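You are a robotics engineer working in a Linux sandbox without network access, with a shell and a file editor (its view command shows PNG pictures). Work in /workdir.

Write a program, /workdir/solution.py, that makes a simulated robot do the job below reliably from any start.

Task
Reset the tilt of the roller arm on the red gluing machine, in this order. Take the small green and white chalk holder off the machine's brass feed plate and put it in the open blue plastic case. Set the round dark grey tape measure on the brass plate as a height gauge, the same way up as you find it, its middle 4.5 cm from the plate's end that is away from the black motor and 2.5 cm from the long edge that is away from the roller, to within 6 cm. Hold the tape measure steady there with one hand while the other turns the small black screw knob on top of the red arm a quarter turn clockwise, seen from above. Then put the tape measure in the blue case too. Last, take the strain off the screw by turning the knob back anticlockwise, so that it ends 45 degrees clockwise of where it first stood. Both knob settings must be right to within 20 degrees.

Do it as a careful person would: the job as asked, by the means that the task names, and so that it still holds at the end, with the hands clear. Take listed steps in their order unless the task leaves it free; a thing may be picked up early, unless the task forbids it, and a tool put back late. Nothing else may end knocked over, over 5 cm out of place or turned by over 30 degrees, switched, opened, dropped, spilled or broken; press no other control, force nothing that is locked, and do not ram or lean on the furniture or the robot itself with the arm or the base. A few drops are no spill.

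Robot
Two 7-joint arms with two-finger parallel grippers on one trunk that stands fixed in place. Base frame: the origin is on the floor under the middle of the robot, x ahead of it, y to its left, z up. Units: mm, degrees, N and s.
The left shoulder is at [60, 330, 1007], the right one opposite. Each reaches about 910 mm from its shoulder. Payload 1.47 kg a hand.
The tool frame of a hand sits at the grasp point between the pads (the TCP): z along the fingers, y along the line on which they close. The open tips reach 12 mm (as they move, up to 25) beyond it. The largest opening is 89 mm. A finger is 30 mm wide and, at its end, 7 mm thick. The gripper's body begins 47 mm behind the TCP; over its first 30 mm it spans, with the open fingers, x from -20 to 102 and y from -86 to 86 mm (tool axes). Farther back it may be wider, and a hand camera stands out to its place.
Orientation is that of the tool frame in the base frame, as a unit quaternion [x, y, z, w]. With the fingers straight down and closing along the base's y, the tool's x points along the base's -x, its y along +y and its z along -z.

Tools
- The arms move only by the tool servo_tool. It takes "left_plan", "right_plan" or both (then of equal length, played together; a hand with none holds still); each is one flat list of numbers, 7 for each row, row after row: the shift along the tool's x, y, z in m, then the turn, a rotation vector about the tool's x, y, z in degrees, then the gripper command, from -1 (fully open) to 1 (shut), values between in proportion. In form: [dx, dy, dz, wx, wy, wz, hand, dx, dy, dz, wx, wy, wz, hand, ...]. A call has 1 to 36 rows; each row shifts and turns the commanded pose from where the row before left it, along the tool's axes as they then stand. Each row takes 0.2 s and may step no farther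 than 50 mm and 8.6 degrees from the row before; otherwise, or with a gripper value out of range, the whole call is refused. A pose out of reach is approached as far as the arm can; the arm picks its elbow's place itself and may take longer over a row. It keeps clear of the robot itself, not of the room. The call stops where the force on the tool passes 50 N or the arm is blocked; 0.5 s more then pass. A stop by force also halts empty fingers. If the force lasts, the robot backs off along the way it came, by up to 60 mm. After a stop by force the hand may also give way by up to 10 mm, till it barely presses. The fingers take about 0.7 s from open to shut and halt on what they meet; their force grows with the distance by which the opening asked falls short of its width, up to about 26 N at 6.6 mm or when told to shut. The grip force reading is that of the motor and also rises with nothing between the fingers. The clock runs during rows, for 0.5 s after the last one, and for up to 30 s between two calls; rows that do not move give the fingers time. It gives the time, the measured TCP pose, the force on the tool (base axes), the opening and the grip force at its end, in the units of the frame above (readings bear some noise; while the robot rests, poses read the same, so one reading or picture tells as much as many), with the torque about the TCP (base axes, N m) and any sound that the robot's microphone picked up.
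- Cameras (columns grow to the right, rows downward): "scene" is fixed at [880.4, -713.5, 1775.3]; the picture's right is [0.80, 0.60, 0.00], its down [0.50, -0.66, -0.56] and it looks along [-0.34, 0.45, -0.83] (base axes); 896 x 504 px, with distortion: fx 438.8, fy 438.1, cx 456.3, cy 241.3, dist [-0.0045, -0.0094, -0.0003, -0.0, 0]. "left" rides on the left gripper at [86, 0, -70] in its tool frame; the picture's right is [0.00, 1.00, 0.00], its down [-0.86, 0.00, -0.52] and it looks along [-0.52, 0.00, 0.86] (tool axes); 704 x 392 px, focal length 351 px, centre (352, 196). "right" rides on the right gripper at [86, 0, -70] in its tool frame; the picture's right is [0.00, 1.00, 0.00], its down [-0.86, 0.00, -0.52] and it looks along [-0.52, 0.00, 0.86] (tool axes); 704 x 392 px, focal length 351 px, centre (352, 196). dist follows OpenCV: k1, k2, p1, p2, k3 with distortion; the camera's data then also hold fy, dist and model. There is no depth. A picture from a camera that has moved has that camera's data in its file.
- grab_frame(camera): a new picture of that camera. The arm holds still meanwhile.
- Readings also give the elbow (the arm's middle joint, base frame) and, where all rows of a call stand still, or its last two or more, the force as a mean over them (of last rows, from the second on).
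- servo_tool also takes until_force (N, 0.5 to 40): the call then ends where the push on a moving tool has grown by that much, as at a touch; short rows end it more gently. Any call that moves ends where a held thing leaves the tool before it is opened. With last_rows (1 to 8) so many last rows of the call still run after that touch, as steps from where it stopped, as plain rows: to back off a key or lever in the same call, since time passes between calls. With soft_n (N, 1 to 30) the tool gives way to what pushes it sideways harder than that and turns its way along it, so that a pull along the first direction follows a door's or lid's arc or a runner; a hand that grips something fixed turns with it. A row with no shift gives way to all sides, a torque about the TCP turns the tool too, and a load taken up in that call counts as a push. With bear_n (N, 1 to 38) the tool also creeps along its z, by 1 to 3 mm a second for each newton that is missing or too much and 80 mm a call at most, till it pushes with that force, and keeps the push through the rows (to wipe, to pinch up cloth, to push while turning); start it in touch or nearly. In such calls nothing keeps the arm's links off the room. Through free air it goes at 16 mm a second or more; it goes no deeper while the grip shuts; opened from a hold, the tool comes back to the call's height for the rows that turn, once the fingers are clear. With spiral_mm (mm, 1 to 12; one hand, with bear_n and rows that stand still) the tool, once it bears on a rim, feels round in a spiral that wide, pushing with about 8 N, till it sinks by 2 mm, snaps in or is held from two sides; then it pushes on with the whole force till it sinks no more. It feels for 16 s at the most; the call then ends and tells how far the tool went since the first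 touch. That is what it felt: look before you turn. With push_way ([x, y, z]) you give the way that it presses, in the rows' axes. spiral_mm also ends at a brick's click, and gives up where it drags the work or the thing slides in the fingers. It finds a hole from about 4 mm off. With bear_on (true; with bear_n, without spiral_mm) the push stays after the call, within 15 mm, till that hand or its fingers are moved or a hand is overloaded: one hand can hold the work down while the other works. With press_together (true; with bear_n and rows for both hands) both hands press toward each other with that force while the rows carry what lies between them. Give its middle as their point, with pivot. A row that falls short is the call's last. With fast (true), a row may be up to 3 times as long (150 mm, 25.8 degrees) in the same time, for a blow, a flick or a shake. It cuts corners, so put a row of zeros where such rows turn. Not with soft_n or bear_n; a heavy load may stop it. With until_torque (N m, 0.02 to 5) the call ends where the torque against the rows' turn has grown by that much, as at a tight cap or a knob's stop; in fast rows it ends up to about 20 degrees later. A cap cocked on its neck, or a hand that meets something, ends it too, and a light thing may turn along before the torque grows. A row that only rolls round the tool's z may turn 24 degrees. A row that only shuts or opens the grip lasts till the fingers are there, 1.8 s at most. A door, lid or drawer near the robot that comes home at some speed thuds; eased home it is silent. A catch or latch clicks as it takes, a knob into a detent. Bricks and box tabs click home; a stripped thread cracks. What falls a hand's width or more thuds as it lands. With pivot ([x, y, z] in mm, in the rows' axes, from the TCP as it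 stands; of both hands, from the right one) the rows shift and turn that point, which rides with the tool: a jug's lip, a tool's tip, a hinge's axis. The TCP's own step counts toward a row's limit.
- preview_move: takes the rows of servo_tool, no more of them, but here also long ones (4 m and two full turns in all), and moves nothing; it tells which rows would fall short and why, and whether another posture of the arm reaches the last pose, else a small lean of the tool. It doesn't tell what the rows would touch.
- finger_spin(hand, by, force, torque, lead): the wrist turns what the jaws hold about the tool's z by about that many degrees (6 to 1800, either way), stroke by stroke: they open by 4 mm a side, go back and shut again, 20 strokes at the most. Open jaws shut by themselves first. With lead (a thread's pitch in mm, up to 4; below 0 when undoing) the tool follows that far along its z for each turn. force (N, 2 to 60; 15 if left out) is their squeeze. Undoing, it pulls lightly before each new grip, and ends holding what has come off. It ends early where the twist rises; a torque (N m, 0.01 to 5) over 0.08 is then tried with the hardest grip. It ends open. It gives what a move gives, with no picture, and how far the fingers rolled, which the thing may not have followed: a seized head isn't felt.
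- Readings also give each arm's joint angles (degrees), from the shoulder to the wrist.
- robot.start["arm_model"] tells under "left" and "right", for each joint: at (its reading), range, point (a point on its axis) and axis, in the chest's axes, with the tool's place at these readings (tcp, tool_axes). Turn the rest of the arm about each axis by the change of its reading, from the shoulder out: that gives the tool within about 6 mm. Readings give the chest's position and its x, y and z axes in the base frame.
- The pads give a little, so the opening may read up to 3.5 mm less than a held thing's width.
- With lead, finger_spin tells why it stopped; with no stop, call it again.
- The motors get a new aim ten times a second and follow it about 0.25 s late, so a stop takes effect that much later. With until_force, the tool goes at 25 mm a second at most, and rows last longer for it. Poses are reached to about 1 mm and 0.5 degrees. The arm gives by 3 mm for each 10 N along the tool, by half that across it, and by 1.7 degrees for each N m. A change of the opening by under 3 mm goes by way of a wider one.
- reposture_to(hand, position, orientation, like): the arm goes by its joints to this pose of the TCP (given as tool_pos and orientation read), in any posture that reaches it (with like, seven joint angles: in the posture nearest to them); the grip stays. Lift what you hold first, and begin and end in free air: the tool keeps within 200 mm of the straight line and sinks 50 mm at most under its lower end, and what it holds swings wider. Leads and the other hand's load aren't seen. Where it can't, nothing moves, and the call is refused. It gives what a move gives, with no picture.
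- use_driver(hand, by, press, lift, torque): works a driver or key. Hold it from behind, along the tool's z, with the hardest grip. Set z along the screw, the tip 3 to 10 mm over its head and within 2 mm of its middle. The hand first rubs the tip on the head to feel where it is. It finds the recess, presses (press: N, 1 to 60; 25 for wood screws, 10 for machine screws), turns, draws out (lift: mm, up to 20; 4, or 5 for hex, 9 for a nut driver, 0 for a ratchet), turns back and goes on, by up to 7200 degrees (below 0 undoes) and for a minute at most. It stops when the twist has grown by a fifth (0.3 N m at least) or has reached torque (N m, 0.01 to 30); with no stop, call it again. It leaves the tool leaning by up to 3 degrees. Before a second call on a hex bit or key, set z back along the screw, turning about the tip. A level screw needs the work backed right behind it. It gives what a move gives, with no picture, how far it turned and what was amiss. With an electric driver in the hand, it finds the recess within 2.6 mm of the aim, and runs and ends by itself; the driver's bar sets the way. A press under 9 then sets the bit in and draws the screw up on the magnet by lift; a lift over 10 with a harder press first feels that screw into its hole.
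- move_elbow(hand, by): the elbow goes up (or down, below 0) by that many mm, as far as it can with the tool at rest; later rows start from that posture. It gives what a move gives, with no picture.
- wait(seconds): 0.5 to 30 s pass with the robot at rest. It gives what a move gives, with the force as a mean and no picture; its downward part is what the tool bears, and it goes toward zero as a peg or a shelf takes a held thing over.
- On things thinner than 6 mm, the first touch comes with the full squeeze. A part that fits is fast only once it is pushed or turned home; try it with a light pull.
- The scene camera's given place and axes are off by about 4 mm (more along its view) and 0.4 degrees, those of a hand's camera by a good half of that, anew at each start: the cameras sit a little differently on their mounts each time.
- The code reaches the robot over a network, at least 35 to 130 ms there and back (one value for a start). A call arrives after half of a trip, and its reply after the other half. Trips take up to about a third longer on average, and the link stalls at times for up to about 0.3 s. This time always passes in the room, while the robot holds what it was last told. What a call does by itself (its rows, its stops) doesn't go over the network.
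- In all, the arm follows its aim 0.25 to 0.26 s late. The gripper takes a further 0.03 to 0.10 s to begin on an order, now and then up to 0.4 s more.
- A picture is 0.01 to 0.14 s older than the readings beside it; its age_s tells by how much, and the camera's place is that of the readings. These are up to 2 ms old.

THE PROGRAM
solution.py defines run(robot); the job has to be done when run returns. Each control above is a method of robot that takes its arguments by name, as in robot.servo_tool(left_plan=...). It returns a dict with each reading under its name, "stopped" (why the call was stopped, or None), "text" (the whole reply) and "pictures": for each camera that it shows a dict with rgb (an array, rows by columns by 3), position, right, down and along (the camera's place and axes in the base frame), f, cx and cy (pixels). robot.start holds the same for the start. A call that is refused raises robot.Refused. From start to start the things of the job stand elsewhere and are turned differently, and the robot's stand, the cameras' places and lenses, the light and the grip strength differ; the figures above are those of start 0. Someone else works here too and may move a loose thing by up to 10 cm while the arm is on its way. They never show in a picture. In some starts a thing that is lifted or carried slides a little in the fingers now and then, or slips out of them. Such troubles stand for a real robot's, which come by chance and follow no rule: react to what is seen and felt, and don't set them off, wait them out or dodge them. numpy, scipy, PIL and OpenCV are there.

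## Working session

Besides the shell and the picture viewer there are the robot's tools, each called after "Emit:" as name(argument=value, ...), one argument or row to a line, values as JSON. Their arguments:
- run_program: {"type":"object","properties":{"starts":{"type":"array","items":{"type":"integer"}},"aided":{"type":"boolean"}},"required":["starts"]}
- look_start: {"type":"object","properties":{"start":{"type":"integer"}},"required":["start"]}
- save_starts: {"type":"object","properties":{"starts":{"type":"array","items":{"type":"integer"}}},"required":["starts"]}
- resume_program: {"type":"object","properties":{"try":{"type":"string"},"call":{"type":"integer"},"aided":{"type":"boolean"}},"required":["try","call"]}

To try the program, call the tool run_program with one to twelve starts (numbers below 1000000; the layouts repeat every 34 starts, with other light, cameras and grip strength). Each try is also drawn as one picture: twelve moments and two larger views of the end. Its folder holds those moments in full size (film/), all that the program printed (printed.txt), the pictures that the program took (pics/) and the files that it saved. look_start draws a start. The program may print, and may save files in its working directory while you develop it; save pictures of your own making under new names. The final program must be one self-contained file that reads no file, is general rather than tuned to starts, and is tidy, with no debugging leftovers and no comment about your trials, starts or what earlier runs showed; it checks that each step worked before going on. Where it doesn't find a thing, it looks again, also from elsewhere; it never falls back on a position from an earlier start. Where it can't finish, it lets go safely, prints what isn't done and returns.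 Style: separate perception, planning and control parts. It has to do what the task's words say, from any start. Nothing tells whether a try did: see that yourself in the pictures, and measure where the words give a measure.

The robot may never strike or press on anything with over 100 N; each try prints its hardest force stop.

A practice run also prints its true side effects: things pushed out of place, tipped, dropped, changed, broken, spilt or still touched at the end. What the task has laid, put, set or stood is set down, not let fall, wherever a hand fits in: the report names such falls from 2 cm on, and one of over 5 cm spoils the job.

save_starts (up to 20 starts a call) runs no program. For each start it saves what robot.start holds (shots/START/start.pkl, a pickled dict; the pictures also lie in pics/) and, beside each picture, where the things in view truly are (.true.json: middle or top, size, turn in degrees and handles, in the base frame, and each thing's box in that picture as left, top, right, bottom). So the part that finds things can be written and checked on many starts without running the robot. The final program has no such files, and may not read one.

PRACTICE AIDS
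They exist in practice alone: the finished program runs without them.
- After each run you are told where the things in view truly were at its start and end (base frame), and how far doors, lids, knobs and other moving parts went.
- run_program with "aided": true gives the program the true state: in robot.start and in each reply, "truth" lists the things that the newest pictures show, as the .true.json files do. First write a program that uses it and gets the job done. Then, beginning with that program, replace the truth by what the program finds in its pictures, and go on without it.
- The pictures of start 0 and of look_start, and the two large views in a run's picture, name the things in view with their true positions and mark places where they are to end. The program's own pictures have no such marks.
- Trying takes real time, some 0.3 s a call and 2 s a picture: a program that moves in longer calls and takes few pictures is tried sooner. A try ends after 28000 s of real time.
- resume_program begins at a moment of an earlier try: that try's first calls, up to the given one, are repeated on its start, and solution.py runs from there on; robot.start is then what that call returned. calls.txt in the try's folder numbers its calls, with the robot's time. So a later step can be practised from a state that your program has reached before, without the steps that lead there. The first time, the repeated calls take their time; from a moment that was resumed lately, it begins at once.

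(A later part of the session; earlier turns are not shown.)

```bash
cd /workdir; cat dev/p3_planning.py
```

```text
# ======================================================================================================
# Planning
# ======================================================================================================

Grasp = namedtuple("Grasp", "shape tool opening width held score")    # held: the thing's pose in the tool frame
Spot = namedtuple("Spot", "tool thing score")
HOVER = 65.0        # how far from a thing the hand stops for its last look
EASE = 10.0         # how much the fingers open to let go


class Scene:
    """What is known of the room."""

    def __init__(self, machine):
        self.machine, self.table, self.things = machine, machine.p[2] - Machine.RISE, {}

    def solids(self, without=None):
        table = Box(Pose(), (-2000, 2000), (-2000, 2000), (0, self.table))
        loose = [solid for shape, pose in self.things.items() if shape is not without for solid in shape.solids(pose)]
        return [table] + Machine.solids(self.machine) + loose

    def under(self, point):
        """The point straight below this one on the first solid surface."""
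        line = point - np.arange(0, point[2] - self.table + 4, 2.0)[:, None] * Z
        return line[np.argmax(clearance(line[:, None], Machine.solids(self.machine) + self.solids()[:1]) <= 0)]

    def could_rest(self, shape, pose):
        """Whether a thing could lie so: over the table, and neither in the machine nor afloat."""
        x, y, _ = self.machine.local(pose.p)
        level, solids = underside(shape, pose), Machine.solids(self.machine)
        sunk = clearance(pose.p[None], Machine.parts(self.machine)) < 0 or level < self.table - 6
        afloat = level > self.table + 35 and clearance(pose(shape.POINTS), solids) > 15
        return Machine.TABLE[0][0] < x < Machine.TABLE[0][1] and y > Machine.TABLE[1][0] and not sunk and not afloat

    def is_open_table(self, point, shape):
        """Whether a thing of that shape could rest on the table itself there."""
        point, case = np.array([*point[:2], self.table + 10]), self.things.get(Case)
        in_case = shape is not Case and case and np.all(np.abs(case.local(point)[:2]) < Case.INSIDE)
        return not in_case and Box(self.machine, *Machine.BOARD).distance(point) > -9.5


def clearance(points, solids, floor=None, cap=40.0):
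    """The least distance from the solids of each set of points. The surface at level `floor` is left out."""
    points = np.array(points, float)
    if floor is not None:
        points[..., 2] = np.maximum(points[..., 2], floor + 8)
    flat = points.reshape(-1, 3)
    middle = flat.mean(0)
    spread = np.linalg.norm(flat - middle, axis=1).max()
    least = np.full(points.shape[:-2], cap)
    for solid in solids:
        if solid.distance(middle) < spread + cap:
            least = np.minimum(least, solid.distance(points).min(-1))
    return least


def tool_axes(facing, pitch=0.0, roll=0.0):
    """Fingers down with the camera toward `facing`; the pitch swings the fingers that way."""
    return turn(Z, facing) @ turn(Y, -pitch) @ turn(X, roll) @ np.diag([1.0, -1.0, -1.0])


def lean_and_facing(R):
    axis = np.cross(-Z, R[:, 2])
    lean = np.degrees(np.arctan2(np.linalg.norm(axis), -R[2, 2])) * unit(axis + 1e-12)
    return lean, azimuth(turn(lean, -1) @ R[:, 0])


def between(a, b, step, angle_step):
    """Poses from a to b in small steps; the wrist never rolls round the back."""
    (lean_a, facing_a), (lean_b, facing_b) = lean_and_facing(a.R), lean_and_facing(b.R)
    swing = np.hypot(np.linalg.norm(lean_b - lean_a), facing_b - facing_a)
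    count = int(max(a.distance(b) / step, swing / angle_step)) + 1
    return [Pose(a.p + t * (b.p - a.p),
                 turn(lean_a + t * (lean_b - lean_a), 1) @ tool_axes(facing_a + t * (facing_b - facing_a)))
            for t in np.arange(1, count + 1) / count]


class Arm:
    """What an arm can reach."""
    STRETCH = (205.0, 648.9)                      # of the wrist from the shoulder
    LINKS, CRANK = (297.7, 351.2), 12.75          # upper arm and forearm; the forearm's axis against its line
    HAND, OFFSET = 247.0, 76.0                    # of the TCP from the wrist, along the tool and across it

    def __init__(self, start, side):
        chest = Pose(start["chest position"], np.transpose(start["chest axes"]))
        self.shoulder = chest(start["arm_model"][side]["point"][1])
        self.sense = np.sign(start["arm_model"][side]["axis"][0][2])

    def bearing(self, point):
        return azimuth(point - self.shoulder)

    def first_joint(self, point):
        """The reading of the first joint when the arm points straight at the point."""
        return float(self.sense * self.bearing(point))

    def stretch(self, point, R):
        out = point - self.shoulder
        along = out @ R[:, 2]
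        return np.hypot(along - self.HAND, np.sqrt(np.sum(out * out, -1) - along ** 2) - self.OFFSET)

    def reaches(self, point, R, spare=5.0):
        stretch = self.stretch(point, R)
        return (stretch > self.STRETCH[0]) & (stretch < self.STRETCH[1] - spare)

    def wrist_bend(self, tool):
        """By how much the fingers point below the line of the forearm. Near zero, the wrist winds up."""
        along = tool.R[:, 2]
        across = np.cross(along, heading(self.bearing(tool.p) + 90))
        wrist = tool.p - self.HAND * along - self.OFFSET * across - self.shoulder
        (upper, fore), reach = self.LINKS, np.linalg.norm(wrist)
        fold = np.arccos(np.clip((reach ** 2 + fore ** 2 - upper ** 2) / (2 * reach * fore), -1, 1))
        forearm = np.degrees(np.arccos(wrist[2] / reach) + fold) + self.CRANK
        return 180 - np.degrees(np.arctan2(along @ heading(azimuth(wrist)), -along[2])) - forearm

    def strain(self, tool):
        """A cost for poses that twist the wrist far or nearly straighten it."""
        return self.wrist_roll(tool) / 120 + 2 * ramp(-self.wrist_bend(tool), -20, 0)

    def wrist_roll(self, tool):
        return abs(wrap(lean_and_facing(tool.R)[1] - self.bearing(tool.p)))

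    def within_reach(self, tool, spare=4.0):
        """The pose, drawn in toward the shoulder or pushed out as far as needed."""
        way = heading(self.bearing(tool.p)) * np.sign(np.mean(self.STRETCH) - self.stretch(tool.p, tool.R))
        shifts = np.arange(0, 300, 1.0)[:, None] * way
        return tool.shifted(shifts[np.argmax(self.reaches(tool.p + shifts, tool.R, spare))])


def plan_look(arm, eye, target, points, solids, facing=None, aside=0.0):
    """The tool pose whose camera, at the eye or as near as it safely gets, has the target just above the
    fingers, or by some degrees to their side."""
    up = heading(arm.bearing(target) if facing is None else facing)
    for _ in range(120):
        along = unit(target - eye)
        down = -unit(up - along * (up @ along))
        camera = Pose(eye, np.column_stack([np.cross(down, along), down, along]) @ turn(Y, aside) @ turn(X, -8))
        tool = camera @ Gripper.CAMERA.inverse()
        if not arm.reaches(tool.p, tool.R, spare=14):
            eye = eye + 5 * unit(arm.within_reach(tool, spare=15).p - tool.p + 1e-9)
        elif arm.wrist_bend(tool) < 24:
            eye = eye + 5 * heading(arm.bearing(target))
        elif clearance([tool(points)], solids)[0] < 35:
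            eye = eye + 10 * Z
        else:
            return tool
    raise Trouble("there is no place for the camera")


def plan_route(arm, corners, points, solids, step, low):
    """Poses by way of the corners, raised as far as needed to keep the points, given in the tool frame, clear.
    A low route also sinks as far as it can."""
    start, goal = corners[0], corners[-1]
    line = [start] + [pose for a, b in zip(corners, corners[1:]) for pose in between(a, b, step, 7)]
    ends = clearance([start(points), goal(points)], solids)
    slopes = step * np.abs(np.subtract.outer(*[np.arange(len(line))] * 2))
    levels = np.array([pose.p[2] for pose in line])
    if low:
        levels[1:-1] = min(start.p[2], goal.p[2]) - 150
    for _ in range(80):
        levels = np.max(levels - slopes, axis=1)
        route = [pose if pose in (start, goal) and level == pose.p[2]
                 else arm.within_reach(Pose((*pose.p[:2], level), pose.R), spare=2) for pose, level in zip(line, levels)]
        from_ends = np.array([[pose.distance(start), pose.distance(goal)] for pose in route])
        lack = np.minimum(30, (ends - 2 + 0.2 * from_ends).min(1)) - clearance([pose(points) for pose in route], solids)
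        if np.all(lack <= 0):
            return [pose for a, b in zip([start] + route, route + [goal]) if a.distance(b) + a.angle(b) > 0.1
                    for pose in between(a, b, 1.5 * step, 8)] or [goal]
        levels += np.where(lack > 0, np.maximum(lack, 6), 0)
    raise Trouble("there is no clear way for the hand")


def plan_exit(machine, a, b):
    """The corners that keep a carry between the machine and the table off the rollers."""
    over = [pose for pose in (a, b) if machine.local(pose.p)[0] > -130]
    if len(over) != 1:
        return []
    return [Pose(machine((-170, *machine.local(over[0].p)[1:])), over[0].R)]


def plan_approach(arm, tool, points, solids, floor):
    """Where to hover before going in to the tool pose in a straight line, and that line's clearance."""
    options, across = [], tool.R[:, 1]
    for back in (Z, -tool.R[:, 2], unit(Z - 0.4 * heading(arm.bearing(tool.p))), unit(Z - 0.6 * tool.R[:, 0])):
        back = unit(back - across * (back @ across))
        if arm.reaches(tool.p + HOVER * back, tool.R):
            line = [tool(points) + length * back for length in (0, 6, 12, 20, 30, 45, HOVER)]
            options.append((float(clearance(line, solids, floor, cap=8.0).min()), tool.shifted(HOVER * back)))
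    return max(options, key=lambda option: round(option[0], 1), default=(-np.inf, None))


def plan_lift(arm, tool, points, solids, floor):
    """Two legs that take the points out from under whatever overhangs them, then up."""
    ways = [Z] + [unit(Z + out * heading(yaw)) for out in (0.5, 1.2, 4) for yaw in range(0, 360, 30)]
    options = []
    for way in ways:
        for length in (15, 30):
            corner = tool.shifted(length * way)
            top = arm.within_reach(corner.shifted(HOVER * Z))
            if arm.reaches(corner.p, tool.R, spare=2):
                line = [pose(points) for a, b in ((tool, corner), (corner, top)) for pose in between(a, b, 6, 9)]
                gaps = clearance(line, solids, floor, cap=7.0)
                options.append((gaps.min() + 0.3 * gaps.mean() + way[2] - length / 100, corner, top))
        if options and options[0][0] > 9:
            break
    if not options:
        raise Trouble("the arm cannot lift from there")
    return max(options, key=lambda option: option[0])[1:]


def solids_round(scene, shape):
    """The solids that a hand must avoid at a thing, and the level that it rests on."""
    pose = scene.things[shape]
    floor = pose.p[2] - shape.RISE if shape is Chalk else underside(shape, pose)
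    under = np.array([*pose.p[:2], floor + 5])
    return [solid for solid in scene.solids(without=shape) if solid.distance(under) > 0], floor


def chalk_grasps(arm, scene, least_room, least_pad):
    """Grasps across the holder or from end to end, with that much room and pad area at least; best first."""
    chalk = Chalk.unrolled(scene.things[Chalk])
    solids, floor = solids_round(scene, Chalk)
    (back, front), (left, right), zs = Chalk.SPAN
    heights = np.linspace(*zs, 12)
    ways = [(yaw, right - left, grid(span(24 if chalk.tilt < 5 else 6, 6), 0, 0), (0, -6, 6, -12, 12), 0.0,
             [grid(np.arange(back, 27, 2), y, heights) for y in (left, right)]) for yaw in (0, 180)]
    ways += [(yaw, front - back, grid((front + back) / 2, span(12, 3), 0), (0, -3, 3), 3.0,
              [grid(x, span(5, 2), heights) for x in (back, front)]) for yaw in (90, -90) if chalk.tilt < 5]
    grasps = []
    for yaw, width, aims, rolls, cost, faces in ways:
        facing, tip = wrap(chalk.yaw + yaw), Gripper.tip(width)
        if abs(wrap(facing - arm.bearing(chalk.p))) > 120:
            continue
        for pitch, roll in itertools.product(range(-50, 51, 10), rolls):
            R = tool_axes(facing, pitch, roll)
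            places = chalk(aims) - tip * R[:, 2]
            places[:, 2] = floor + 1.5 - (Gripper.points(width) @ R.T)[:, 2].min()
            places = places[arm.reaches(places, R)]
            if not len(places):
                continue
            on_pads = [(chalk(face) - places[:, None]) @ R for face in faces]
            pad = np.minimum(*(2 * np.sum((np.abs(q[..., 0]) < Gripper.HALF_WIDTH) & (q[..., 2] < tip), 1)
                               for q in on_pads))
            for gap in (7.0, 4.0):
                room = clearance(Gripper.points(width + 2 * gap) @ R.T + places[:, None], solids, floor, cap=gap)
                off_middle = np.linalg.norm((places + tip * R[:, 2] - chalk.p)[:, :2], axis=1)
                scores = (np.minimum(room, 6) + np.minimum(pad, 200) / 50 - cost - off_middle / 20
                          - abs(pitch) / 50 - abs(roll) / 10 - abs(wrap(facing - arm.bearing(chalk.p))) / 150)
                good = (room >= least_room) & (pad >= least_pad)
                if good.any():
                    best = np.argmax(np.where(good, scores, -np.inf))
                    tool = Pose(places[best], R)
                    grasps.append(Grasp(Chalk, tool, width + 2 * gap, width, tool.inverse() @ chalk, scores[best]))
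    return sorted(grasps, key=lambda grasp: -grasp.score)


def plan_drag(arm, scene):
    """Where shut finger tips are to press on the holder, and the shift that takes it to free plate; or None."""
    chalk, machine = Chalk.unrolled(scene.things[Chalk]), scene.machine
    x, y, z = machine.local(chalk.p)
    shift = machine.R @ (np.clip(x, -45, 25) - x, (max(y, 103) if y > 50 else -7) - y, 0)
    if z < -10 or np.linalg.norm(shift) < 6:
        return None
    solids, floor = solids_round(scene, Chalk)
    points, options = Gripper.points(0), []
    leans = [(pitch, 0) for pitch in (10, 20, 30, 40)] + [(0, roll) for roll in range(-30, 31, 5)]
    for yaw, (pitch, roll) in itertools.product(range(0, 360, 30), leans):
        R = tool_axes(wrap(chalk.yaw + yaw), pitch, roll)
        edge = grid(-15 if pitch else (-12, 0, 12), 7 * np.sign(roll), Gripper.tip(0)) @ R.T
        along = np.repeat((0, -12, 12), len(edge))
        places = chalk(along[:, None] * X + Chalk.RISE * Z) - np.tile(edge, (3, 1))
        able = arm.reaches(places, R) & arm.reaches(places + 30 * Z, R) & arm.reaches(places + shift, R)
        if able.any() and arm.wrist_roll(Pose(chalk.p, R)) < 120:
            room = np.minimum(*(clearance(points @ R.T + places[able, None] + by, solids, floor, cap=6.0)
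                                for by in (0, shift)))
            options += [(gap - abs(off) / 10 - (pitch + abs(roll)) / 30, Pose(place, R))
                        for gap, off, place in zip(room, along[able], places[able]) if gap > 1.5]
    return (max(options, key=lambda option: option[0])[1], shift) if options else None


def tape_grasps(arm, scene):
    """Grasps on the tape measure's flat sides or, if it lies on one, from hook to back; best first."""
    tape = scene.things[Tape]
    solids, floor = solids_round(scene, Tape)
    lying = abs(tape.R[2, 1]) > 0.7
    width, across = (np.ptp(Tape.SPAN[0]), tape.R[:, 0]) if lying else (np.ptp(Tape.SPAN[1]), tape.R[:, 1])
    aims = [-5 * tape.R[:, 2]] if lying else [10 * Z, 18 * Z]
    grasps = []
    for side, pitch, aim, gap in itertools.product((1, -1), range(-30, 61, 10), aims, (8.5,) if lying else (14, 7)):
        facing = wrap(azimuth(side * across) + 90)
        R = turn(heading(facing), -np.degrees(np.arcsin(side * across[2]))) @ tool_axes(facing, pitch)
        tool = Pose(tape.p + aim - 5 * R[:, 2], R)
        tool = tool.shifted(max(0, floor + 4 - tool(Gripper.points(width))[:, 2].min()) * Z)
        if arm.reaches(tool.p, R) and arm.wrist_roll(tool) < 120:
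            room = float(clearance(tool(Gripper.points(width + 2 * gap)), solids, floor, cap=8.0))
            score = min(room, gap) + gap / 10 - abs(pitch - 10) / 30 - aim[2] / 10 - arm.strain(tool)
            if room > 1.5:
                grasps.append(Grasp(Tape, tool, width + 2 * gap, width, tool.inverse() @ tape, score))
    return sorted(grasps, key=lambda grasp: -grasp.score)


def plan_rest(arm, scene, grasp):
    """A spot on the free table for the held thing, as nearly upright as the hand can turn it; or None."""
    def pitch_for(up):
        return np.degrees(np.arctan2(up[0], -up[2]))

    wanted = pitch_for(grasp.held.R[:, 2])
    pitch = np.clip(wanted, -30, 60)
    lying = grasp.shape is Tape and abs(grasp.held.R[1, 0]) > 0.7
    if lying and abs(wanted - pitch) > 15:
        pitch = pitch_for(grasp.held.R[:, 1] * np.sign(grasp.tool.R[2] @ grasp.held.R[:, 1]))
    hand = np.vstack([Gripper.points(grasp.width), Gripper.points(grasp.width + EASE)])
    solids, spots = scene.solids(without=grasp.shape), []
    for place, swing in itertools.product(scene.machine(Machine.FREE_TABLE), (0, -50, 50, -85, 85)):
        tool = Pose(place, tool_axes(arm.bearing(place) + swing, pitch))
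        tool = tool.shifted((scene.table - underside(grasp.shape, tool @ grasp.held)) * Z)
        if all(arm.reaches(tool.p + up * Z, tool.R, spare=20) for up in (0, 90)):
            thing = tool @ grasp.held
            room = float(clearance(np.vstack([tool(hand), thing(grasp.shape.POINTS)]), solids[1:], cap=90.0))
            if room > 15 and tool(hand)[:, 2].min() > scene.table + 1:
                cost = tool.distance(grasp.tool) / 300 + thing.tilt / 4 + 2 * arm.strain(tool)
                spots.append(Spot(tool, thing, room / 20 - cost))
    return best_of(spots)


def spots_in_case(arm, case, grasp):
    """For each way to set a held thing down in the case: the tool's axes, and in rows its places,
    their room to the walls, and the points of fingers and thing that are then below the rim."""
    body = grasp.held(grasp.shape.POINTS)
    hand = np.vstack([Gripper.points(grasp.width + EASE), Gripper.points(grasp.width)])
    for yaw, (slope, roll) in itertools.product(range(0, 360, 10), grasp.shape.LEANS):
        R = case.R @ turn(Z, yaw) @ turn(Y, slope) @ turn(X, roll) @ grasp.held.R.T
        if R[2, 2] > -0.6 or not arm.reaches(case.p + 30 * Z, R, spare=-40):
            continue
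        inner = case.R.T @ R
        thing_low, hand_low = (body @ inner[2]).min(), (hand @ inner[2]).min()
        if arm.wrist_roll(Pose(case.p, R)) > 115 or thing_low - hand_low > 4:
            continue
        points = np.vstack([body, hand]) @ inner.T - min(thing_low, hand_low) * Z
        low = points[points[:, 2] < Case.RIM + 6]
        least, most = -Case.INSIDE - low[:, :2].min(0), Case.INSIDE - low[:, :2].max(0)
        if np.any(most - least < 6):
            continue
        inset = np.minimum(6, (most - least) / 2)
        shifts = grid(*np.linspace(least + inset, most - inset, 5).T, 0)
        places = case(shifts - min(thing_low, hand_low) * Z)
        able = arm.reaches(places, R) & arm.reaches(places + 45 * Z, R)
        if able.any():
            cost = abs(slope) / 8 + abs(roll) / 30 + arm.strain(Pose(places[0], R))
            room = np.minimum(shifts[:, :2] - least, most - shifts[:, :2]).min(1)
            yield R, places[able], room[able], case(low + shifts[able, None]), cost


def tape_room(arm, case):
    """A function that tells for sets of points how far the tape measure could stay from them in the case."""
    stands = []
    for pitch in (10, 30, 40):
        held = Pose(14 * Z, tool_axes(0, pitch)).inverse()
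        for R, places, _, _, _ in spots_in_case(arm, case, Grasp(Tape, None, None, 32.0, held, 0)):
            stands += [Pose(place, R) @ held for place in places[::2]]
    stands = {(*np.round(stand.p[:2] / 5), round(stand.yaw / 10) % 18): stand for stand in stands}.values()
    origins = np.array([stand.p[:2] for stand in stands]).reshape(-1, 2)
    axes = np.array([stand.R[:2, :2] for stand in stands]).reshape(-1, 2, 2)

    def room(points):
        local = np.einsum("nskj,kji->nski", points[:, :, None, :2] - origins, axes)
        return (np.abs(local) - np.array(Tape.SPAN)[:2, 1]).max(-1).min(1).max(-1, initial=-99)

    return room


def plan_stow(arm, scene, grasp, room_left=None):
    """The best spot in the case for the held thing, or None. It keeps clear of what is in there or will be."""
    others = [solid for other in (Chalk, Tape) if other is not grasp.shape and other in scene.things
              for solid in other.solids(scene.things[other])]
    axis = grasp.held(grid(np.linspace(*grasp.shape.SPAN[0], 5), 0, 0))
    best = None
    for R, places, room, low, cost in spots_in_case(arm, scene.things[Case], grasp):
        if best and 6 + 4 - cost <= best.score:
            continue
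        apart = room_left(axis @ R.T + places[:, None]) - 6 if room_left else clearance(low, others)
        scores = np.minimum(np.minimum(room, apart), 6) + np.minimum(apart, 16) / 4 - cost
        k = np.argmax(scores)
        if apart[k] > 0 and (not best or scores[k] > best.score):
            best = Spot(Pose(places[k], R), Pose(places[k], R) @ grasp.held, scores[k])
    return best


def plan_stand(arm, scene, grasp, stands):
    """The best of the given poses on the plate for the held tape measure, or None; they come best first."""
    solids, spots = scene.solids(without=Tape), []
    points = Gripper.points(grasp.width + EASE)
    for rank, stand in enumerate(stands):
        for thing in (stand, stand @ upright((0, 0, 0), 180)):
            tool = thing @ grasp.held.inverse()
            if arm.reaches(tool.p, tool.R) and arm.reaches(tool.p + 25 * Z, tool.R) and arm.wrist_roll(tool) < 90:
                room = float(clearance(tool(points), solids, stand.p[2] - Tape.RISE, cap=5.0))
                if room > 1.5:
                    spots.append(Spot(tool, thing, room - rank))
    return best_of(spots)


def plan_pick(arm, scene, shape, grasps, plan_spot):
    """Of the grasps, the best that can be got into and also has a spot to go to; with its hover pose."""
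    solids, floor = solids_round(scene, shape)
    solids += shape.solids(scene.things[shape])
    best, best_score, tried = None, -np.inf, set()
    for grasp in grasps:
        kind = tuple(np.round(grasp.tool.R.ravel(), 2))
        if kind in tried or (best and shape is Chalk and len(tried) >= 8):
            continue
        room, hover = plan_approach(arm, grasp.tool, Gripper.points(grasp.opening), solids, floor)
        if room > 1.5:
            tried.add(kind)
            spot = plan_spot(grasp)
            if spot and grasp.score + spot.score + min(room, 4) > best_score:
                best, best_score = (grasp, hover), grasp.score + spot.score + min(room, 4)
    return best


def gauge_stand(machine, holder, x):
    """The pose of the tape measure at x along the plate, edge on to the arm that is to hold it."""
    middle = machine((x, Machine.LANE, Tape.RISE))
    return upright(middle, holder.bearing(middle))


def plan_pinch(arm, tape):
    """The pose in which the outstretched arm has its finger tips farthest along the tape measure's sides,
    and how far along that is."""
    facing = tape.yaw + 180 * (abs(wrap(tape.yaw - arm.bearing(tape.p))) > 90)
    R, way = tool_axes(wrap(facing), 66), heading(facing)
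    places = tape.p - 2 * Z - np.arange(25, 250, 0.25)[:, None] * way
    tool = Pose(places[np.argmax(arm.reaches(places, R, spare=0.3))], R)
    if not arm.reaches(tool.p, R, spare=0):
        return tool, -np.inf
    return tool, float(np.max((tool(Gripper.finger(32, 1)) - tape.p) @ way)) + Tape.SPAN[0][1]


def plan_gauge(machine, holder):
    """The stand nearest to the asked one at which the holding hand gets a good pinch, or the last safe one."""
    for x in np.arange(Machine.GAUGE[0], Machine.LAST_STAND - 0.1, -1):
        stand = gauge_stand(machine, holder, x)
        if plan_pinch(holder, stand)[1] >= 11:
            break
    return stand


def plan_stroke(arm, knob, angle):
    """Poses that turn the knob clockwise by the angle, about its upright axis."""
    middle = arm.bearing(knob.p) + 6
    facings = np.linspace(middle + angle / 2, middle - angle / 2, int(abs(angle) / 3) + 2)
    for pitch in (50, 55, 60, 65):
        poses = [Pose(knob(2 * Z), tool_axes(facing, pitch)) for facing in facings]
        if all(arm.reaches(pose.p + up * Z, pose.R) for pose in poses for up in (0, HOVER)):
            return poses
    raise Trouble("the knob is out of reach")
```

```bash
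cd /workdir; cat dev/p4_control.py
```

```text
# ======================================================================================================
# Control
# ======================================================================================================

class Hand:
    """Moves one arm and its gripper, and keeps their newest readings."""
    POSTURE = (30.0, 0.0, 80.0, 0.0, 50.0, 0.0)       # of the joints after the first: elbow up, wrist straight

    def __init__(self, robot, side):
        self.robot, self.side, self.arm = robot, side, Arm(robot.start, side)
        bearing = 35 if side == "left" else -5        # it rests high above everything, in front of its shoulder
        self.rest = Pose(self.arm.shoulder + 380 * heading(bearing) + 190 * Z, tool_axes(bearing, 20))
        self.command = -1.0
        self.mount = Pose()
        self.load = None                              # the Grasp, while a thing is held
        self._read(robot.start)

    def _read(self, reply):
        side = self.side
        self.pose = Pose(reply[side + "_tool_pos"], Rotation.from_quat(reply[side + "_orientation"]).as_matrix())
        self.opening, self.joints = reply[side + "_opening"], reply[side + "_joint angles"]
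        return reply.get("stopped")

    def _servo(self, rows, **options):
        plan = [float(value) for row in rows for value in (*row, self.command)]
        return self._read(self.robot.servo_tool(**{self.side + "_plan": plan}, **options))

    def _play(self, poses, **options):
        """Go through closely spaced poses. Returns why the arm was stopped, or None."""
        while poses:
            poses = between(self.pose, poses[0], 48, 8) + poses[1:]
            steps = [a.inverse() @ b for a, b in zip([self.pose] + poses, poses[:36])]
            stopped = self._servo([(*step.p / 1000, *Rotation.from_matrix(step.R).as_rotvec(degrees=True))
                                   for step in steps], **options)
            if stopped:
                return stopped
            poses = poses[36:]
        return None

    @property
    def points(self):
        return np.vstack([Gripper.points(self.opening)] + self._load_points())

    def _load_points(self):
        return [self.load.held(self.load.shape.POINTS)] if self.load else []

    def has_load(self):
        """Whether the fingers still stand apart by about the held thing's width."""
        self._read(self.robot.wait(seconds=0.5))
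        return self.opening > min(self.load.width - 5, 20)

    def _check(self, stopped):
        if self.load and (stopped or self.opening < self.load.width - 4) and not self.has_load():
            shape, self.load = self.load.shape, None
            for rise in (20, 40):
                self._play([self.arm.within_reach(self.pose.shifted(rise * Z))])
            raise Slip(shape)

    def follow(self, poses):
        """Go through the poses, and make up for a small miss of the last one."""
        goal = poses[-1]
        for route in (poses, [goal]):
            stopped = self._play(route)
            self._check(stopped)
            if stopped:
                raise Trouble(f"the {self.side} arm was stopped: {stopped}")
            if self.pose.distance(goal) < 8 and self.pose.angle(goal) < 5:
                return
            if self.pose.distance(goal) > 25:
                break
        raise Trouble(f"the {self.side} arm fell short of its aim")

    def move(self, goal, step=20.0):
        self.follow(between(self.pose, goal, step, 7))

    def settle(self, goal):
        """Move, and make up for what the arm misses."""
        for _ in range(3):
            if self.pose.distance(goal) > 1.0 or self.pose.angle(goal) > 0.6:
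                self.move(goal, step=10)

    def feel(self, goal, force, step=4.0):
        """Move slowly to the goal. Returns whether the hand touched something first."""
        stopped = self._play(between(self.pose, goal, step, 2), until_force=force)
        self._check(stopped)
        return bool(stopped)

    def slide(self, shift, force):
        """Move sideways while pressing down with the force."""
        self._play(between(self.pose, self.pose.shifted(shift), 2.5, 2), bear_n=force,
                   push_way=(self.pose.R.T @ -Z).tolist())

    def travel(self, goal, solids, via=()):
        """Go over the solids to the goal, low and slowly with a load."""
        if 15 < abs(self.joints[2]) < 75:             # an elbow left out to the side lets the shoulder wind up
            self._read(self.robot.move_elbow(hand=self.side, by=100))
        points = self.points
        if self.load:                                 # should the thing drop, the finger tips are to pass over it
            points = np.vstack([points, Gripper.tip(0) * Z - (2 * self.load.shape.RISE - 20) * self.pose.R[2]])
        self.follow(plan_route(self.arm, [self.pose, *via, goal], points, solids,
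                               step=20 if self.load else 32, low=bool(self.load)))

    @property
    def is_wound_up(self):
        """Whether joints that share an axis have turned far against each other, toward their ends."""
        return abs(self.joints[0] - self.arm.first_joint(self.pose.p)) > 55 or max(np.abs(self.joints[2:7:2])) > 150

    def swing(self, goal):
        """Go by the joints, through free air only."""
        like = [self.arm.first_joint(goal.p), *self.POSTURE]
        try:
            stopped = self._read(self.robot.reposture_to(
                hand=self.side, position=goal.p.tolist(), like=like,
                orientation=Rotation.from_matrix(goal.R).as_quat().tolist()))
        except self.robot.Refused as refusal:
            stopped = str(refusal)
        if stopped:
            raise Trouble(f"the {self.side} arm could not swing over: {stopped}")

    def open(self, width):
        self.load = None
        command = float(np.clip(1 - 2 * width / Gripper.WIDEST, -1, 1))
        if command != self.command or abs(self.opening - width) > 2:
            self.command = command
            self._servo([np.zeros(6)] * 2)

    def shut(self):
        """Shut the fingers; returns the width of what they met."""
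        self.command = 1.0
        self._servo([np.zeros(6)] * 3)
        return self.opening

    def look(self):
        hidden = [Gripper.finger(self.opening, side) for side in (1, -1)] + self._load_points()
        view = View(self.robot.grab_frame(camera=self.side)["pictures"][self.side], [self.pose(p) for p in hidden])
        view.remount(self.mount)
        return view
```

```bash
cd /workdir; cat dev/p5_job.py
```

```text
# ======================================================================================================
# The job
# ======================================================================================================

class Job:
    # Overviews of the right arm's reach: bearing, and distances of the camera and its target from the shoulder.
    SWEEP = ((-12, 620, 830), (18, 470, 470), (38, 570, 700))
    WIDER_SWEEP = ((-45, 560, 680), (-15, 470, 470), (10, 600, 760), (60, 520, 600))
    # Close views of the machine: camera position in its frame, and which way is up in the picture.
    MACHINE_VIEWS = (((20, -20, 340), 35), ((-30, -50, 340), 95), ((20, -150, 300), 0), ((0, 90, 340), -10))
    TRIES = 8

    def __init__(self, robot):
        self.robot, self.left, self.right = robot, Hand(robot, "left"), Hand(robot, "right")
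        self.scene = None
        self.fallen = set()                           # the things that may lie any way up
        self.doubted = []                             # poses at which a last look did not show the thing
        self.knob, self.knob_turn = None, 0.0

    def solids(self, without=None):
        if self.scene:
            return self.scene.solids(without)
        return [Box(Pose(), (-2000, 2000), (-2000, 2000), (0, self.right.arm.shoulder[2]))]

    # ---- Looking

    def look_from(self, eye, target, facing=None):
        hand = self.right
        solids = self.solids(without=hand.load and hand.load.shape)
        if hand.is_wound_up and not hand.load:
            hand.travel(hand.rest, solids)
            hand.swing(hand.rest)
        hand.travel(plan_look(hand.arm, eye, target, hand.points, solids, facing, 22 if hand.load else 0), solids)
        if not hand.load:
            hand.open(Gripper.WIDEST)
        return hand.look()

    def sweep(self, sectors):
        shoulder = self.right.arm.shoulder
        return [self.look_from(shoulder + near * heading(bearing) + 330 * Z,
                               shoulder + far * heading(bearing) - 250 * Z) for bearing, near, far in sectors]

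    def look_round(self, place):
        return [self.look_from(place + 150 * heading(way) + 380 * Z, place + 90 * heading(way))
                for way in self.scene.machine.yaw + np.array([-90, 180, 90])]

    def survey(self):
        """Find the machine, calibrate the right hand's camera on the way, and note the loose things."""
        for hand in (self.left, self.right):
            hand.swing(hand.rest)
        shoulder, fixed = self.right.arm.shoulder, View(self.robot.start["pictures"]["scene"])
        wide = self.sweep(self.SWEEP)
        rough = find_machine(wide + [fixed], shoulder)
        if not rough:
            wide += self.sweep(self.WIDER_SWEEP)
            rough = find_machine(wide, shoulder)
        if not rough:
            raise Trouble("the machine was not found")
        close = [self.look_from(rough(eye), rough((40, 20, 0)), wrap(rough.yaw + up))
                 for eye, up in self.MACHINE_VIEWS]
        self.right.mount = calibrate_mount(wide + close)
        for view in wide + close:
            view.remount(self.right.mount)
        machine = fit_machine(close, find_machine(close, shoulder) or rough)
        if machine.score < 0.5:
            raise Trouble("the machine was not made out clearly")
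        self.scene = Scene(machine.pose)
        for views, shape, middle, half in ((wide, Case, self.bench, 450), (wide, Tape, self.bench, 450),
                                           (close, Chalk, machine.pose.p, 150)):
            self.keep(shape, find(views, shape, self.scene, middle, half))

    @property
    def bench(self):
        """The middle of the part of the table that the right arm works on."""
        return self.right.arm.shoulder + 550 * heading(20)

    def keep(self, shape, pose):
        if pose:
            self.scene.things[shape] = pose
        return pose

    def note(self, views, shape, middle, half, plain_views):
        """Search the pictures for a thing, first as it usually stands, and keep its pose."""
        pose = next(filter(None, (find(some, shape, self.scene, middle, half) for some in plain_views)), None)
        if shape in self.fallen or not pose and shape is not Case:
            pose = len(views) > 1 and find_fallen(views, shape, self.scene, middle, half, pose)
        return self.keep(shape, pose)

    def look_closely(self, shape, place, again=True):
        """Look for a thing from above a place; if that is not enough, from both sides of there."""
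        machine, views = self.scene.machine, []
        away = heading(self.right.arm.bearing(place) - 90)
        if place[2] > machine.p[2] - 20:
            away = machine.R @ Y * (1 if machine.local(place)[1] > 50 else -1)
        for side in (45, -90, 130):
            views.append(self.look_from(place + side * away + (300 if shape is Case else 260) * Z, place))
            pose = self.note(views, shape, place, 160, [[view] for view in views])
            if pose and again and np.linalg.norm(pose.p - place) > 70:
                return self.look_closely(shape, pose.p, again=False)
            if pose:
                return views[-1]
        return None

    def likely_places(self, shape):
        """Where to look for a thing: where it was, then wherever wider and wider overviews suggest."""
        known, machine = self.scene.things.get(shape), self.scene.machine
        if known:
            yield known.p
            views = self.look_round(known.p)
            if self.note(views, shape, known.p, 300, [views]):
                yield self.scene.things[shape].p
        if shape is Chalk:
            yield from (machine(plate) for plate in (Machine.FAR_PLATE, (0, 0, 0)))
        for sectors in (self.SWEEP, self.WIDER_SWEEP):
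            views = self.sweep(sectors)
            if self.note(views, shape, self.bench, 450, [views]):
                yield self.scene.things[shape].p

    def locate(self, shape):
        """Find a thing anew. Returns a close picture that shows it."""
        last_seen = self.scene.things.get(shape)
        for place in self.likely_places(shape):
            view = self.look_closely(shape, place)
            if view:
                return view
            self.keep(shape, last_seen)
        raise Trouble(f"{shape.NAME} was not found")

    def last_look(self, shape):
        """How a thing lies compared with its known pose, seen from where the hand is.

        Part of it may be hidden from there. So if it was missed here before and then found unmoved, that counts.
        """
        known = self.scene.things[shape]
        seen = confirm(self.right.look(), shape, known)
        if not seen and all(known.distance(pose) > 4 for pose in self.doubted):
            self.doubted.append(known)
            raise Moved(f"{shape.NAME} does not show where it was seen")
        return (seen or known) @ known.inverse()

    def lose(self, shape):
        """Take a thing that slipped to lie under the hand."""
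        self.scene.things[shape] = Pose(self.scene.under(self.right.pose.p) + shape.RISE * Z)
        self.fallen.add(shape)

    # ---- Picking up and setting down

    def grip(self, grasp, hover):
        """Close the right hand on a thing, with a look at it from the hover pose and one just before."""
        hand, shape, back = self.right, grasp.shape, hover.p - grasp.tool.p
        hand.open(grasp.opening)
        hand.travel(hover, self.solids())
        change = self.last_look(shape)
        tool, self.scene.things[shape] = change @ grasp.tool, change @ self.scene.things[shape]
        hand.settle(tool.shifted(back))
        try:
            touched = hand.feel(tool.shifted(back / 5), 4.0) or hand.feel(tool, 4.0, step=2)
            if touched and hand.pose.distance(tool) > 4.5:
                raise Trouble(f"the fingers met something on the way to {shape.NAME}")
            if touched:
                hand.move(hand.pose.shifted(1.5 * Z))
            self.last_look(shape)
            if abs(hand.shut() - grasp.width) > (3 if shape is Chalk else 4):
                raise Trouble(f"the fingers did not get hold of {shape.NAME}")
        except Trouble:
            hand.open(grasp.opening)
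            hand.move(tool.shifted(back), step=10)
            raise
        miss = tool.local(hand.pose.p) * (1, 0, 1)
        hand.load = grasp._replace(held=grasp.held.shifted(-miss))

    def lift(self):
        hand = self.right
        legs = plan_lift(hand.arm, hand.pose, hand.points, *solids_round(self.scene, hand.load.shape))
        hand.follow([pose for a, b in zip((hand.pose, *legs), legs) for pose in between(a, b, 10, 7)])

    def carry(self, goal):
        hand = self.right
        goal = hand.arm.within_reach(goal)
        hand.travel(goal, self.solids(without=hand.load.shape), plan_exit(self.scene.machine, hand.pose, goal))

    def set_down(self, tool, leeway=16.0):
        """Lower the held thing till it rests, within the leeway of where it should; let go and draw the hand up."""
        hand, grasp = self.right, self.right.load
        touched = hand.pose.p[2] > tool.p[2] + 14 and hand.feel(tool.shifted(12 * Z), 3.0)
        touched = touched or hand.feel(tool.shifted(-leeway * Z), 3.0, step=2)
        if not touched or hand.pose.p[2] > tool.p[2] + leeway:
            hand.move(hand.arm.within_reach(hand.pose.shifted(50 * Z)))
            raise Trouble(f"{grasp.shape.NAME} did not come to rest where it should")
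        thing = self.scene.things[grasp.shape] = hand.pose @ grasp.held
        if abs(hand.pose.p[2] - tool.p[2]) < 8 and thing.tilt < 35:
            self.fallen.discard(grasp.shape)
        else:
            self.fallen.add(grasp.shape)
        if grasp.shape is Chalk:                      # the finger tips are down too, and would drag the case
            hand.move(hand.pose.shifted(1.5 * Z))
        hand.open(grasp.width + EASE)
        clear = hand.arm.within_reach(hand.pose.shifted(30 * Z), spare=1)
        above = hand.arm.within_reach(clear.shifted(45 * Z))
        hand.follow(between(hand.pose, clear, 8, 7) + between(clear, above, 16, 7))

    def put_aside(self):
        """Set the held thing down on the free table, or else where it was taken from."""
        spot = plan_rest(self.right.arm, self.scene, self.right.load)
        tool = spot.tool if spot else self.right.load.tool
        self.carry(tool.shifted(55 * Z))
        self.set_down(tool, leeway=45.0)

    def drag_chalk(self):
        """Draw the holder out onto free plate with the finger tips. Returns whether there was a way to."""
        hand, plan = self.right, plan_drag(self.right.arm, self.scene)
        if not plan:
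            return False
        tool, shift = plan
        hand.shut()
        hand.travel(hand.arm.within_reach(tool.shifted(HOVER * Z)), self.solids())
        hand.settle(tool.shifted((45 if hand.arm.reaches(tool.p + 45 * Z, tool.R) else 30) * Z))
        try:
            touched = hand.feel(tool.shifted(8 * Z), 3.0) or hand.feel(tool.shifted(-7 * Z), 3.0, step=2)
            if touched and hand.pose.distance(tool) < 4:
                hand.slide(shift, 4.0)
        finally:
            hand.move(hand.arm.within_reach(hand.pose.shifted(HOVER * Z)))
        return True

    def fetch_chalk(self, plan_spot):
        arm = self.right.arm
        for drags_left in (2, 1, 0):
            plan = plan_pick(arm, self.scene, Chalk, chalk_grasps(arm, self.scene, 4.5, 75), plan_spot)
            if plan or not drags_left or not self.drag_chalk():
                break
            self.locate(Chalk)
        plan = plan or plan_pick(arm, self.scene, Chalk, chalk_grasps(arm, self.scene, 1.5, 45), plan_spot)
        if not plan:
            raise Trouble(f"there is no room for the fingers at {Chalk.NAME}")
        self.grip(*plan)

    def fetch_tape(self, plan_spot):
        """Grip the tape measure for that spot. If it has toppled, or no grasp serves, move it to free table first."""
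        arm = self.right.arm
        for _ in range(5):
            grasps = tape_grasps(arm, self.scene)
            plan = self.scene.things[Tape].tilt < 20 and plan_pick(arm, self.scene, Tape, grasps, plan_spot)
            if plan:
                return self.grip(*plan)
            plan = plan_pick(arm, self.scene, Tape, grasps, lambda grasp: plan_rest(arm, self.scene, grasp))
            if not plan:
                break
            self.grip(*plan)
            self.lift()
            self.put_aside()
            self.locate(Tape)
        raise Trouble(f"no grasp of {Tape.NAME} leads to its place")

    # ---- The steps

    def is_stowed(self, shape):
        view, things = self.locate(shape), self.scene.things
        if things[shape].distance(things[Case]) < 160 and not confirm(view, Case, things[Case]):
            self.locate(Case)
            self.locate(shape)
        return Case.holds(things[Case], shape, things[shape])

    def stow(self, shape):
        """Put a thing in the case."""
        hand, things = self.right, self.scene.things

        def plan_spot(grasp):
            return plan_stow(hand.arm, self.scene, grasp, room_left)

        if hand.load or Case not in things or shape is Tape:
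            view = self.locate(Case)
            if shape is Tape:
                self.keep(Chalk, find([view], Chalk, self.scene, things[Case].p, 160))
        if not hand.load and self.is_stowed(shape):
            return
        tape_is_in = Tape in things and Case.holds(things[Case], Tape, things[Tape])
        room_left = tape_room(hand.arm, things[Case]) if shape is Chalk and not tape_is_in else None
        if not hand.load:
            (self.fetch_chalk if shape is Chalk else self.fetch_tape)(plan_spot)
            self.lift()
        spot = plan_spot(hand.load)
        if not spot:
            raise Trouble(f"{shape.NAME} does not go into the case as it is held")
        self.carry(spot.tool.shifted(90 * Z))
        change = self.last_look(Case)
        tool, things[Case] = change @ spot.tool, change @ things[Case]
        hand.settle(tool.shifted(45 * Z))
        self.last_look(Case)
        self.set_down(tool)
        if not self.is_stowed(shape):
            raise Trouble(f"{shape.NAME} did not end in the case")

    def on_plate(self):
        tape = self.scene.things[Tape]
        x, y, z = self.scene.machine.local(tape.p) - Machine.GAUGE
        return tape.tilt < 10 and abs(z - Tape.RISE) < 5 and np.hypot(x, y) < 50

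    def set_gauge(self):
        """Stand the tape measure on the plate."""
        hand = self.right
        stands = [gauge_stand(self.scene.machine, self.left.arm, Machine.GAUGE[0] - out) for out in (0, 10, 20)]

        def plan_spot(grasp):
            return plan_stand(hand.arm, self.scene, grasp, stands)

        self.locate(Tape)
        if self.on_plate():
            return
        self.fetch_tape(plan_spot)
        self.lift()
        spot = plan_spot(hand.load)
        if not spot:
            raise Trouble(f"{Tape.NAME} does not go on the plate as it is held")
        self.carry(spot.tool.shifted(40 * Z))
        self.set_down(spot.tool)
        self.locate(Tape)
        if not self.on_plate():
            raise Trouble(f"{Tape.NAME} does not stand in its place")

    def offer_gauge(self):
        """Shift the tape measure along the plate, within the allowance, till the left hand can reach it."""
        hand, stand = self.right, plan_gauge(self.scene.machine, self.left.arm)

        def plan_spot(grasp):
            return plan_stand(hand.arm, self.scene, grasp, [stand])

        for shifts_left in (2, 1, 0):
            tape = self.scene.things[Tape]
            x, y, _ = stand.local(tape.p)
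            if self.on_plate() and abs(x) < 3 and abs(y) < 4 and abs(wrap(tape.yaw - stand.yaw, 180)) < 4:
                return
            if not shifts_left or not self.on_plate():
                raise Trouble(f"{Tape.NAME} does not stand where the left hand can take it")
            self.fetch_tape(plan_spot)
            spot = plan_spot(hand.load)
            if not spot:
                raise Trouble(f"{Tape.NAME} cannot be shifted as it is held")
            hand.move(hand.pose.shifted(12 * Z), step=4)
            hand.move(spot.tool.shifted(12 * Z), step=10)
            self.set_down(spot.tool)
            self.locate(Tape)

    def hold_gauge(self):
        """Pinch the standing tape measure with the left hand."""
        hand, tape = self.left, self.scene.things[Tape]
        tool, _ = plan_pinch(hand.arm, tape)
        back = -unit(tool.R[:, 2] * (1, 1, 0))
        grasp = Grasp(Tape, tool, 54.0, np.ptp(Tape.SPAN[1]), tool.inverse() @ tape, 0)
        hand.open(grasp.opening)
        hand.travel(tool.shifted(90 * back + 30 * Z), self.solids())
        hand.settle(tool.shifted(35 * back))
        touched = hand.feel(tool.shifted(4 * back), 3.0) or hand.feel(tool, 3.0, step=1)
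        if touched or abs(hand.shut() - grasp.width) > 3:
            self.release_gauge()
            raise Trouble(f"the left hand did not get hold of {Tape.NAME}")
        hand.load = grasp

    def release_gauge(self):
        hand = self.left
        hand.open(54)
        hand.move(hand.pose.shifted(-45 * unit(hand.pose.R[:, 2] * (1, 1, 0))), step=6)
        hand.travel(hand.rest, self.solids())

    def read_knob(self, expected):
        """Look at the knob and add up how far it has turned clockwise; its lobes repeat, so `expected` decides."""
        rough = self.knob or self.scene.machine @ Pose(Machine.KNOB)
        for side in (-12, -50, 25):
            view = self.look_from(rough.p + side * heading(self.right.arm.bearing(rough.p)) + 205 * Z, rough.p)
            seen = fit_knob(view, rough)
            if seen:
                if self.knob:
                    self.knob_turn += expected + wrap(self.knob.yaw - seen.yaw - expected, Knob.PERIOD)
                self.knob = seen
                return
        raise Trouble("the knob was not made out")

    def set_knob(self, setting):
        """Turn the knob, stroke by stroke, to so many degrees clockwise of where it first stood."""
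        hand = self.right
        for _ in range(8):
            if self.left.load and not self.left.has_load():
                self.release_gauge()
                raise Trouble(f"the left hand lost {Tape.NAME}")
            rest = setting - self.knob_turn
            if abs(rest) < 5:
                return
            angle = rest / np.ceil(abs(rest) / 32)
            poses = plan_stroke(hand.arm, self.knob, angle)
            hand.open(64)
            hand.travel(poses[0].shifted(HOVER * Z), self.solids())
            hand.settle(poses[0].shifted(40 * Z))
            try:
                if hand.feel(poses[0], 5.0) or abs(hand.shut() - Knob.WIDTH) > 6:
                    raise Trouble("the fingers did not get hold of the knob")
                hand.follow(poses[1:])
            finally:
                hand.open(64)
                hand.move(hand.arm.within_reach(hand.pose.shifted(HOVER * Z)), step=12)
                self.read_knob(0.6 * angle)
        raise Trouble("the knob does not follow the hand")

    def gauged_turn(self):
        """The quarter turn, with the left hand on the tape measure throughout."""
        if plan_pinch(self.left.arm, plan_gauge(self.scene.machine, self.left.arm))[1] < 4:
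            raise Hopeless(f"the left arm is too short to hold {Tape.NAME} on the plate")
        if not self.left.load:
            self.set_gauge()
            self.offer_gauge()
            self.read_knob(0)
            self.hold_gauge()
        self.set_knob(90)

    def ease_knob(self):
        self.read_knob(0)
        self.set_knob(45)

    def check_case(self):
        for shape in (Chalk, Tape):
            if not self.is_stowed(shape):
                self.stow(shape)

    # ---- Running it

    def attempt(self, step):
        """Try a step till it works. Returns whether it did."""
        keep_load = False
        for _ in range(self.TRIES):
            try:
                if self.right.load and not keep_load:
                    self.put_aside()
                step()
                return True
            except (Trouble, self.robot.Refused) as trouble:
                print(f"Trouble: {trouble}")
                if isinstance(trouble, Hopeless):
                    break
                keep_load = isinstance(trouble, Moved)
                if isinstance(trouble, Slip):
                    self.lose(trouble.shape)
        return False

    def clear_hand(self, hand):
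        if hand is self.left and hand.load:
            self.release_gauge()
        hand.travel(hand.rest, self.solids())
        hand.open(Gripper.WIDEST)

    def run(self):
        steps = [("find the machine", self.survey),
                 ("put the chalk holder in the case", lambda: self.stow(Chalk)),
                 ("set the tape measure on the plate", self.set_gauge),
                 ("hold the tape measure and turn the knob a quarter turn clockwise", self.gauged_turn),
                 ("let go of the tape measure", lambda: self.clear_hand(self.left)),
                 ("put the tape measure in the case", lambda: self.stow(Tape)),
                 ("turn the knob back to 45 degrees", self.ease_knob),
                 ("see that both things still lie in the case", self.check_case)]
        while steps and self.attempt(steps[0][1]):
            steps.pop(0)
        undone = [name for name, _ in steps]
        undone += [f"take the {hand.side} hand clear" for hand in (self.right, self.left)
                   if not self.attempt(lambda: self.clear_hand(hand))]
        print("Not done: " + "; ".join(undone) if undone else "The job is done.")


def run(robot):
    Job(robot).run()
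```

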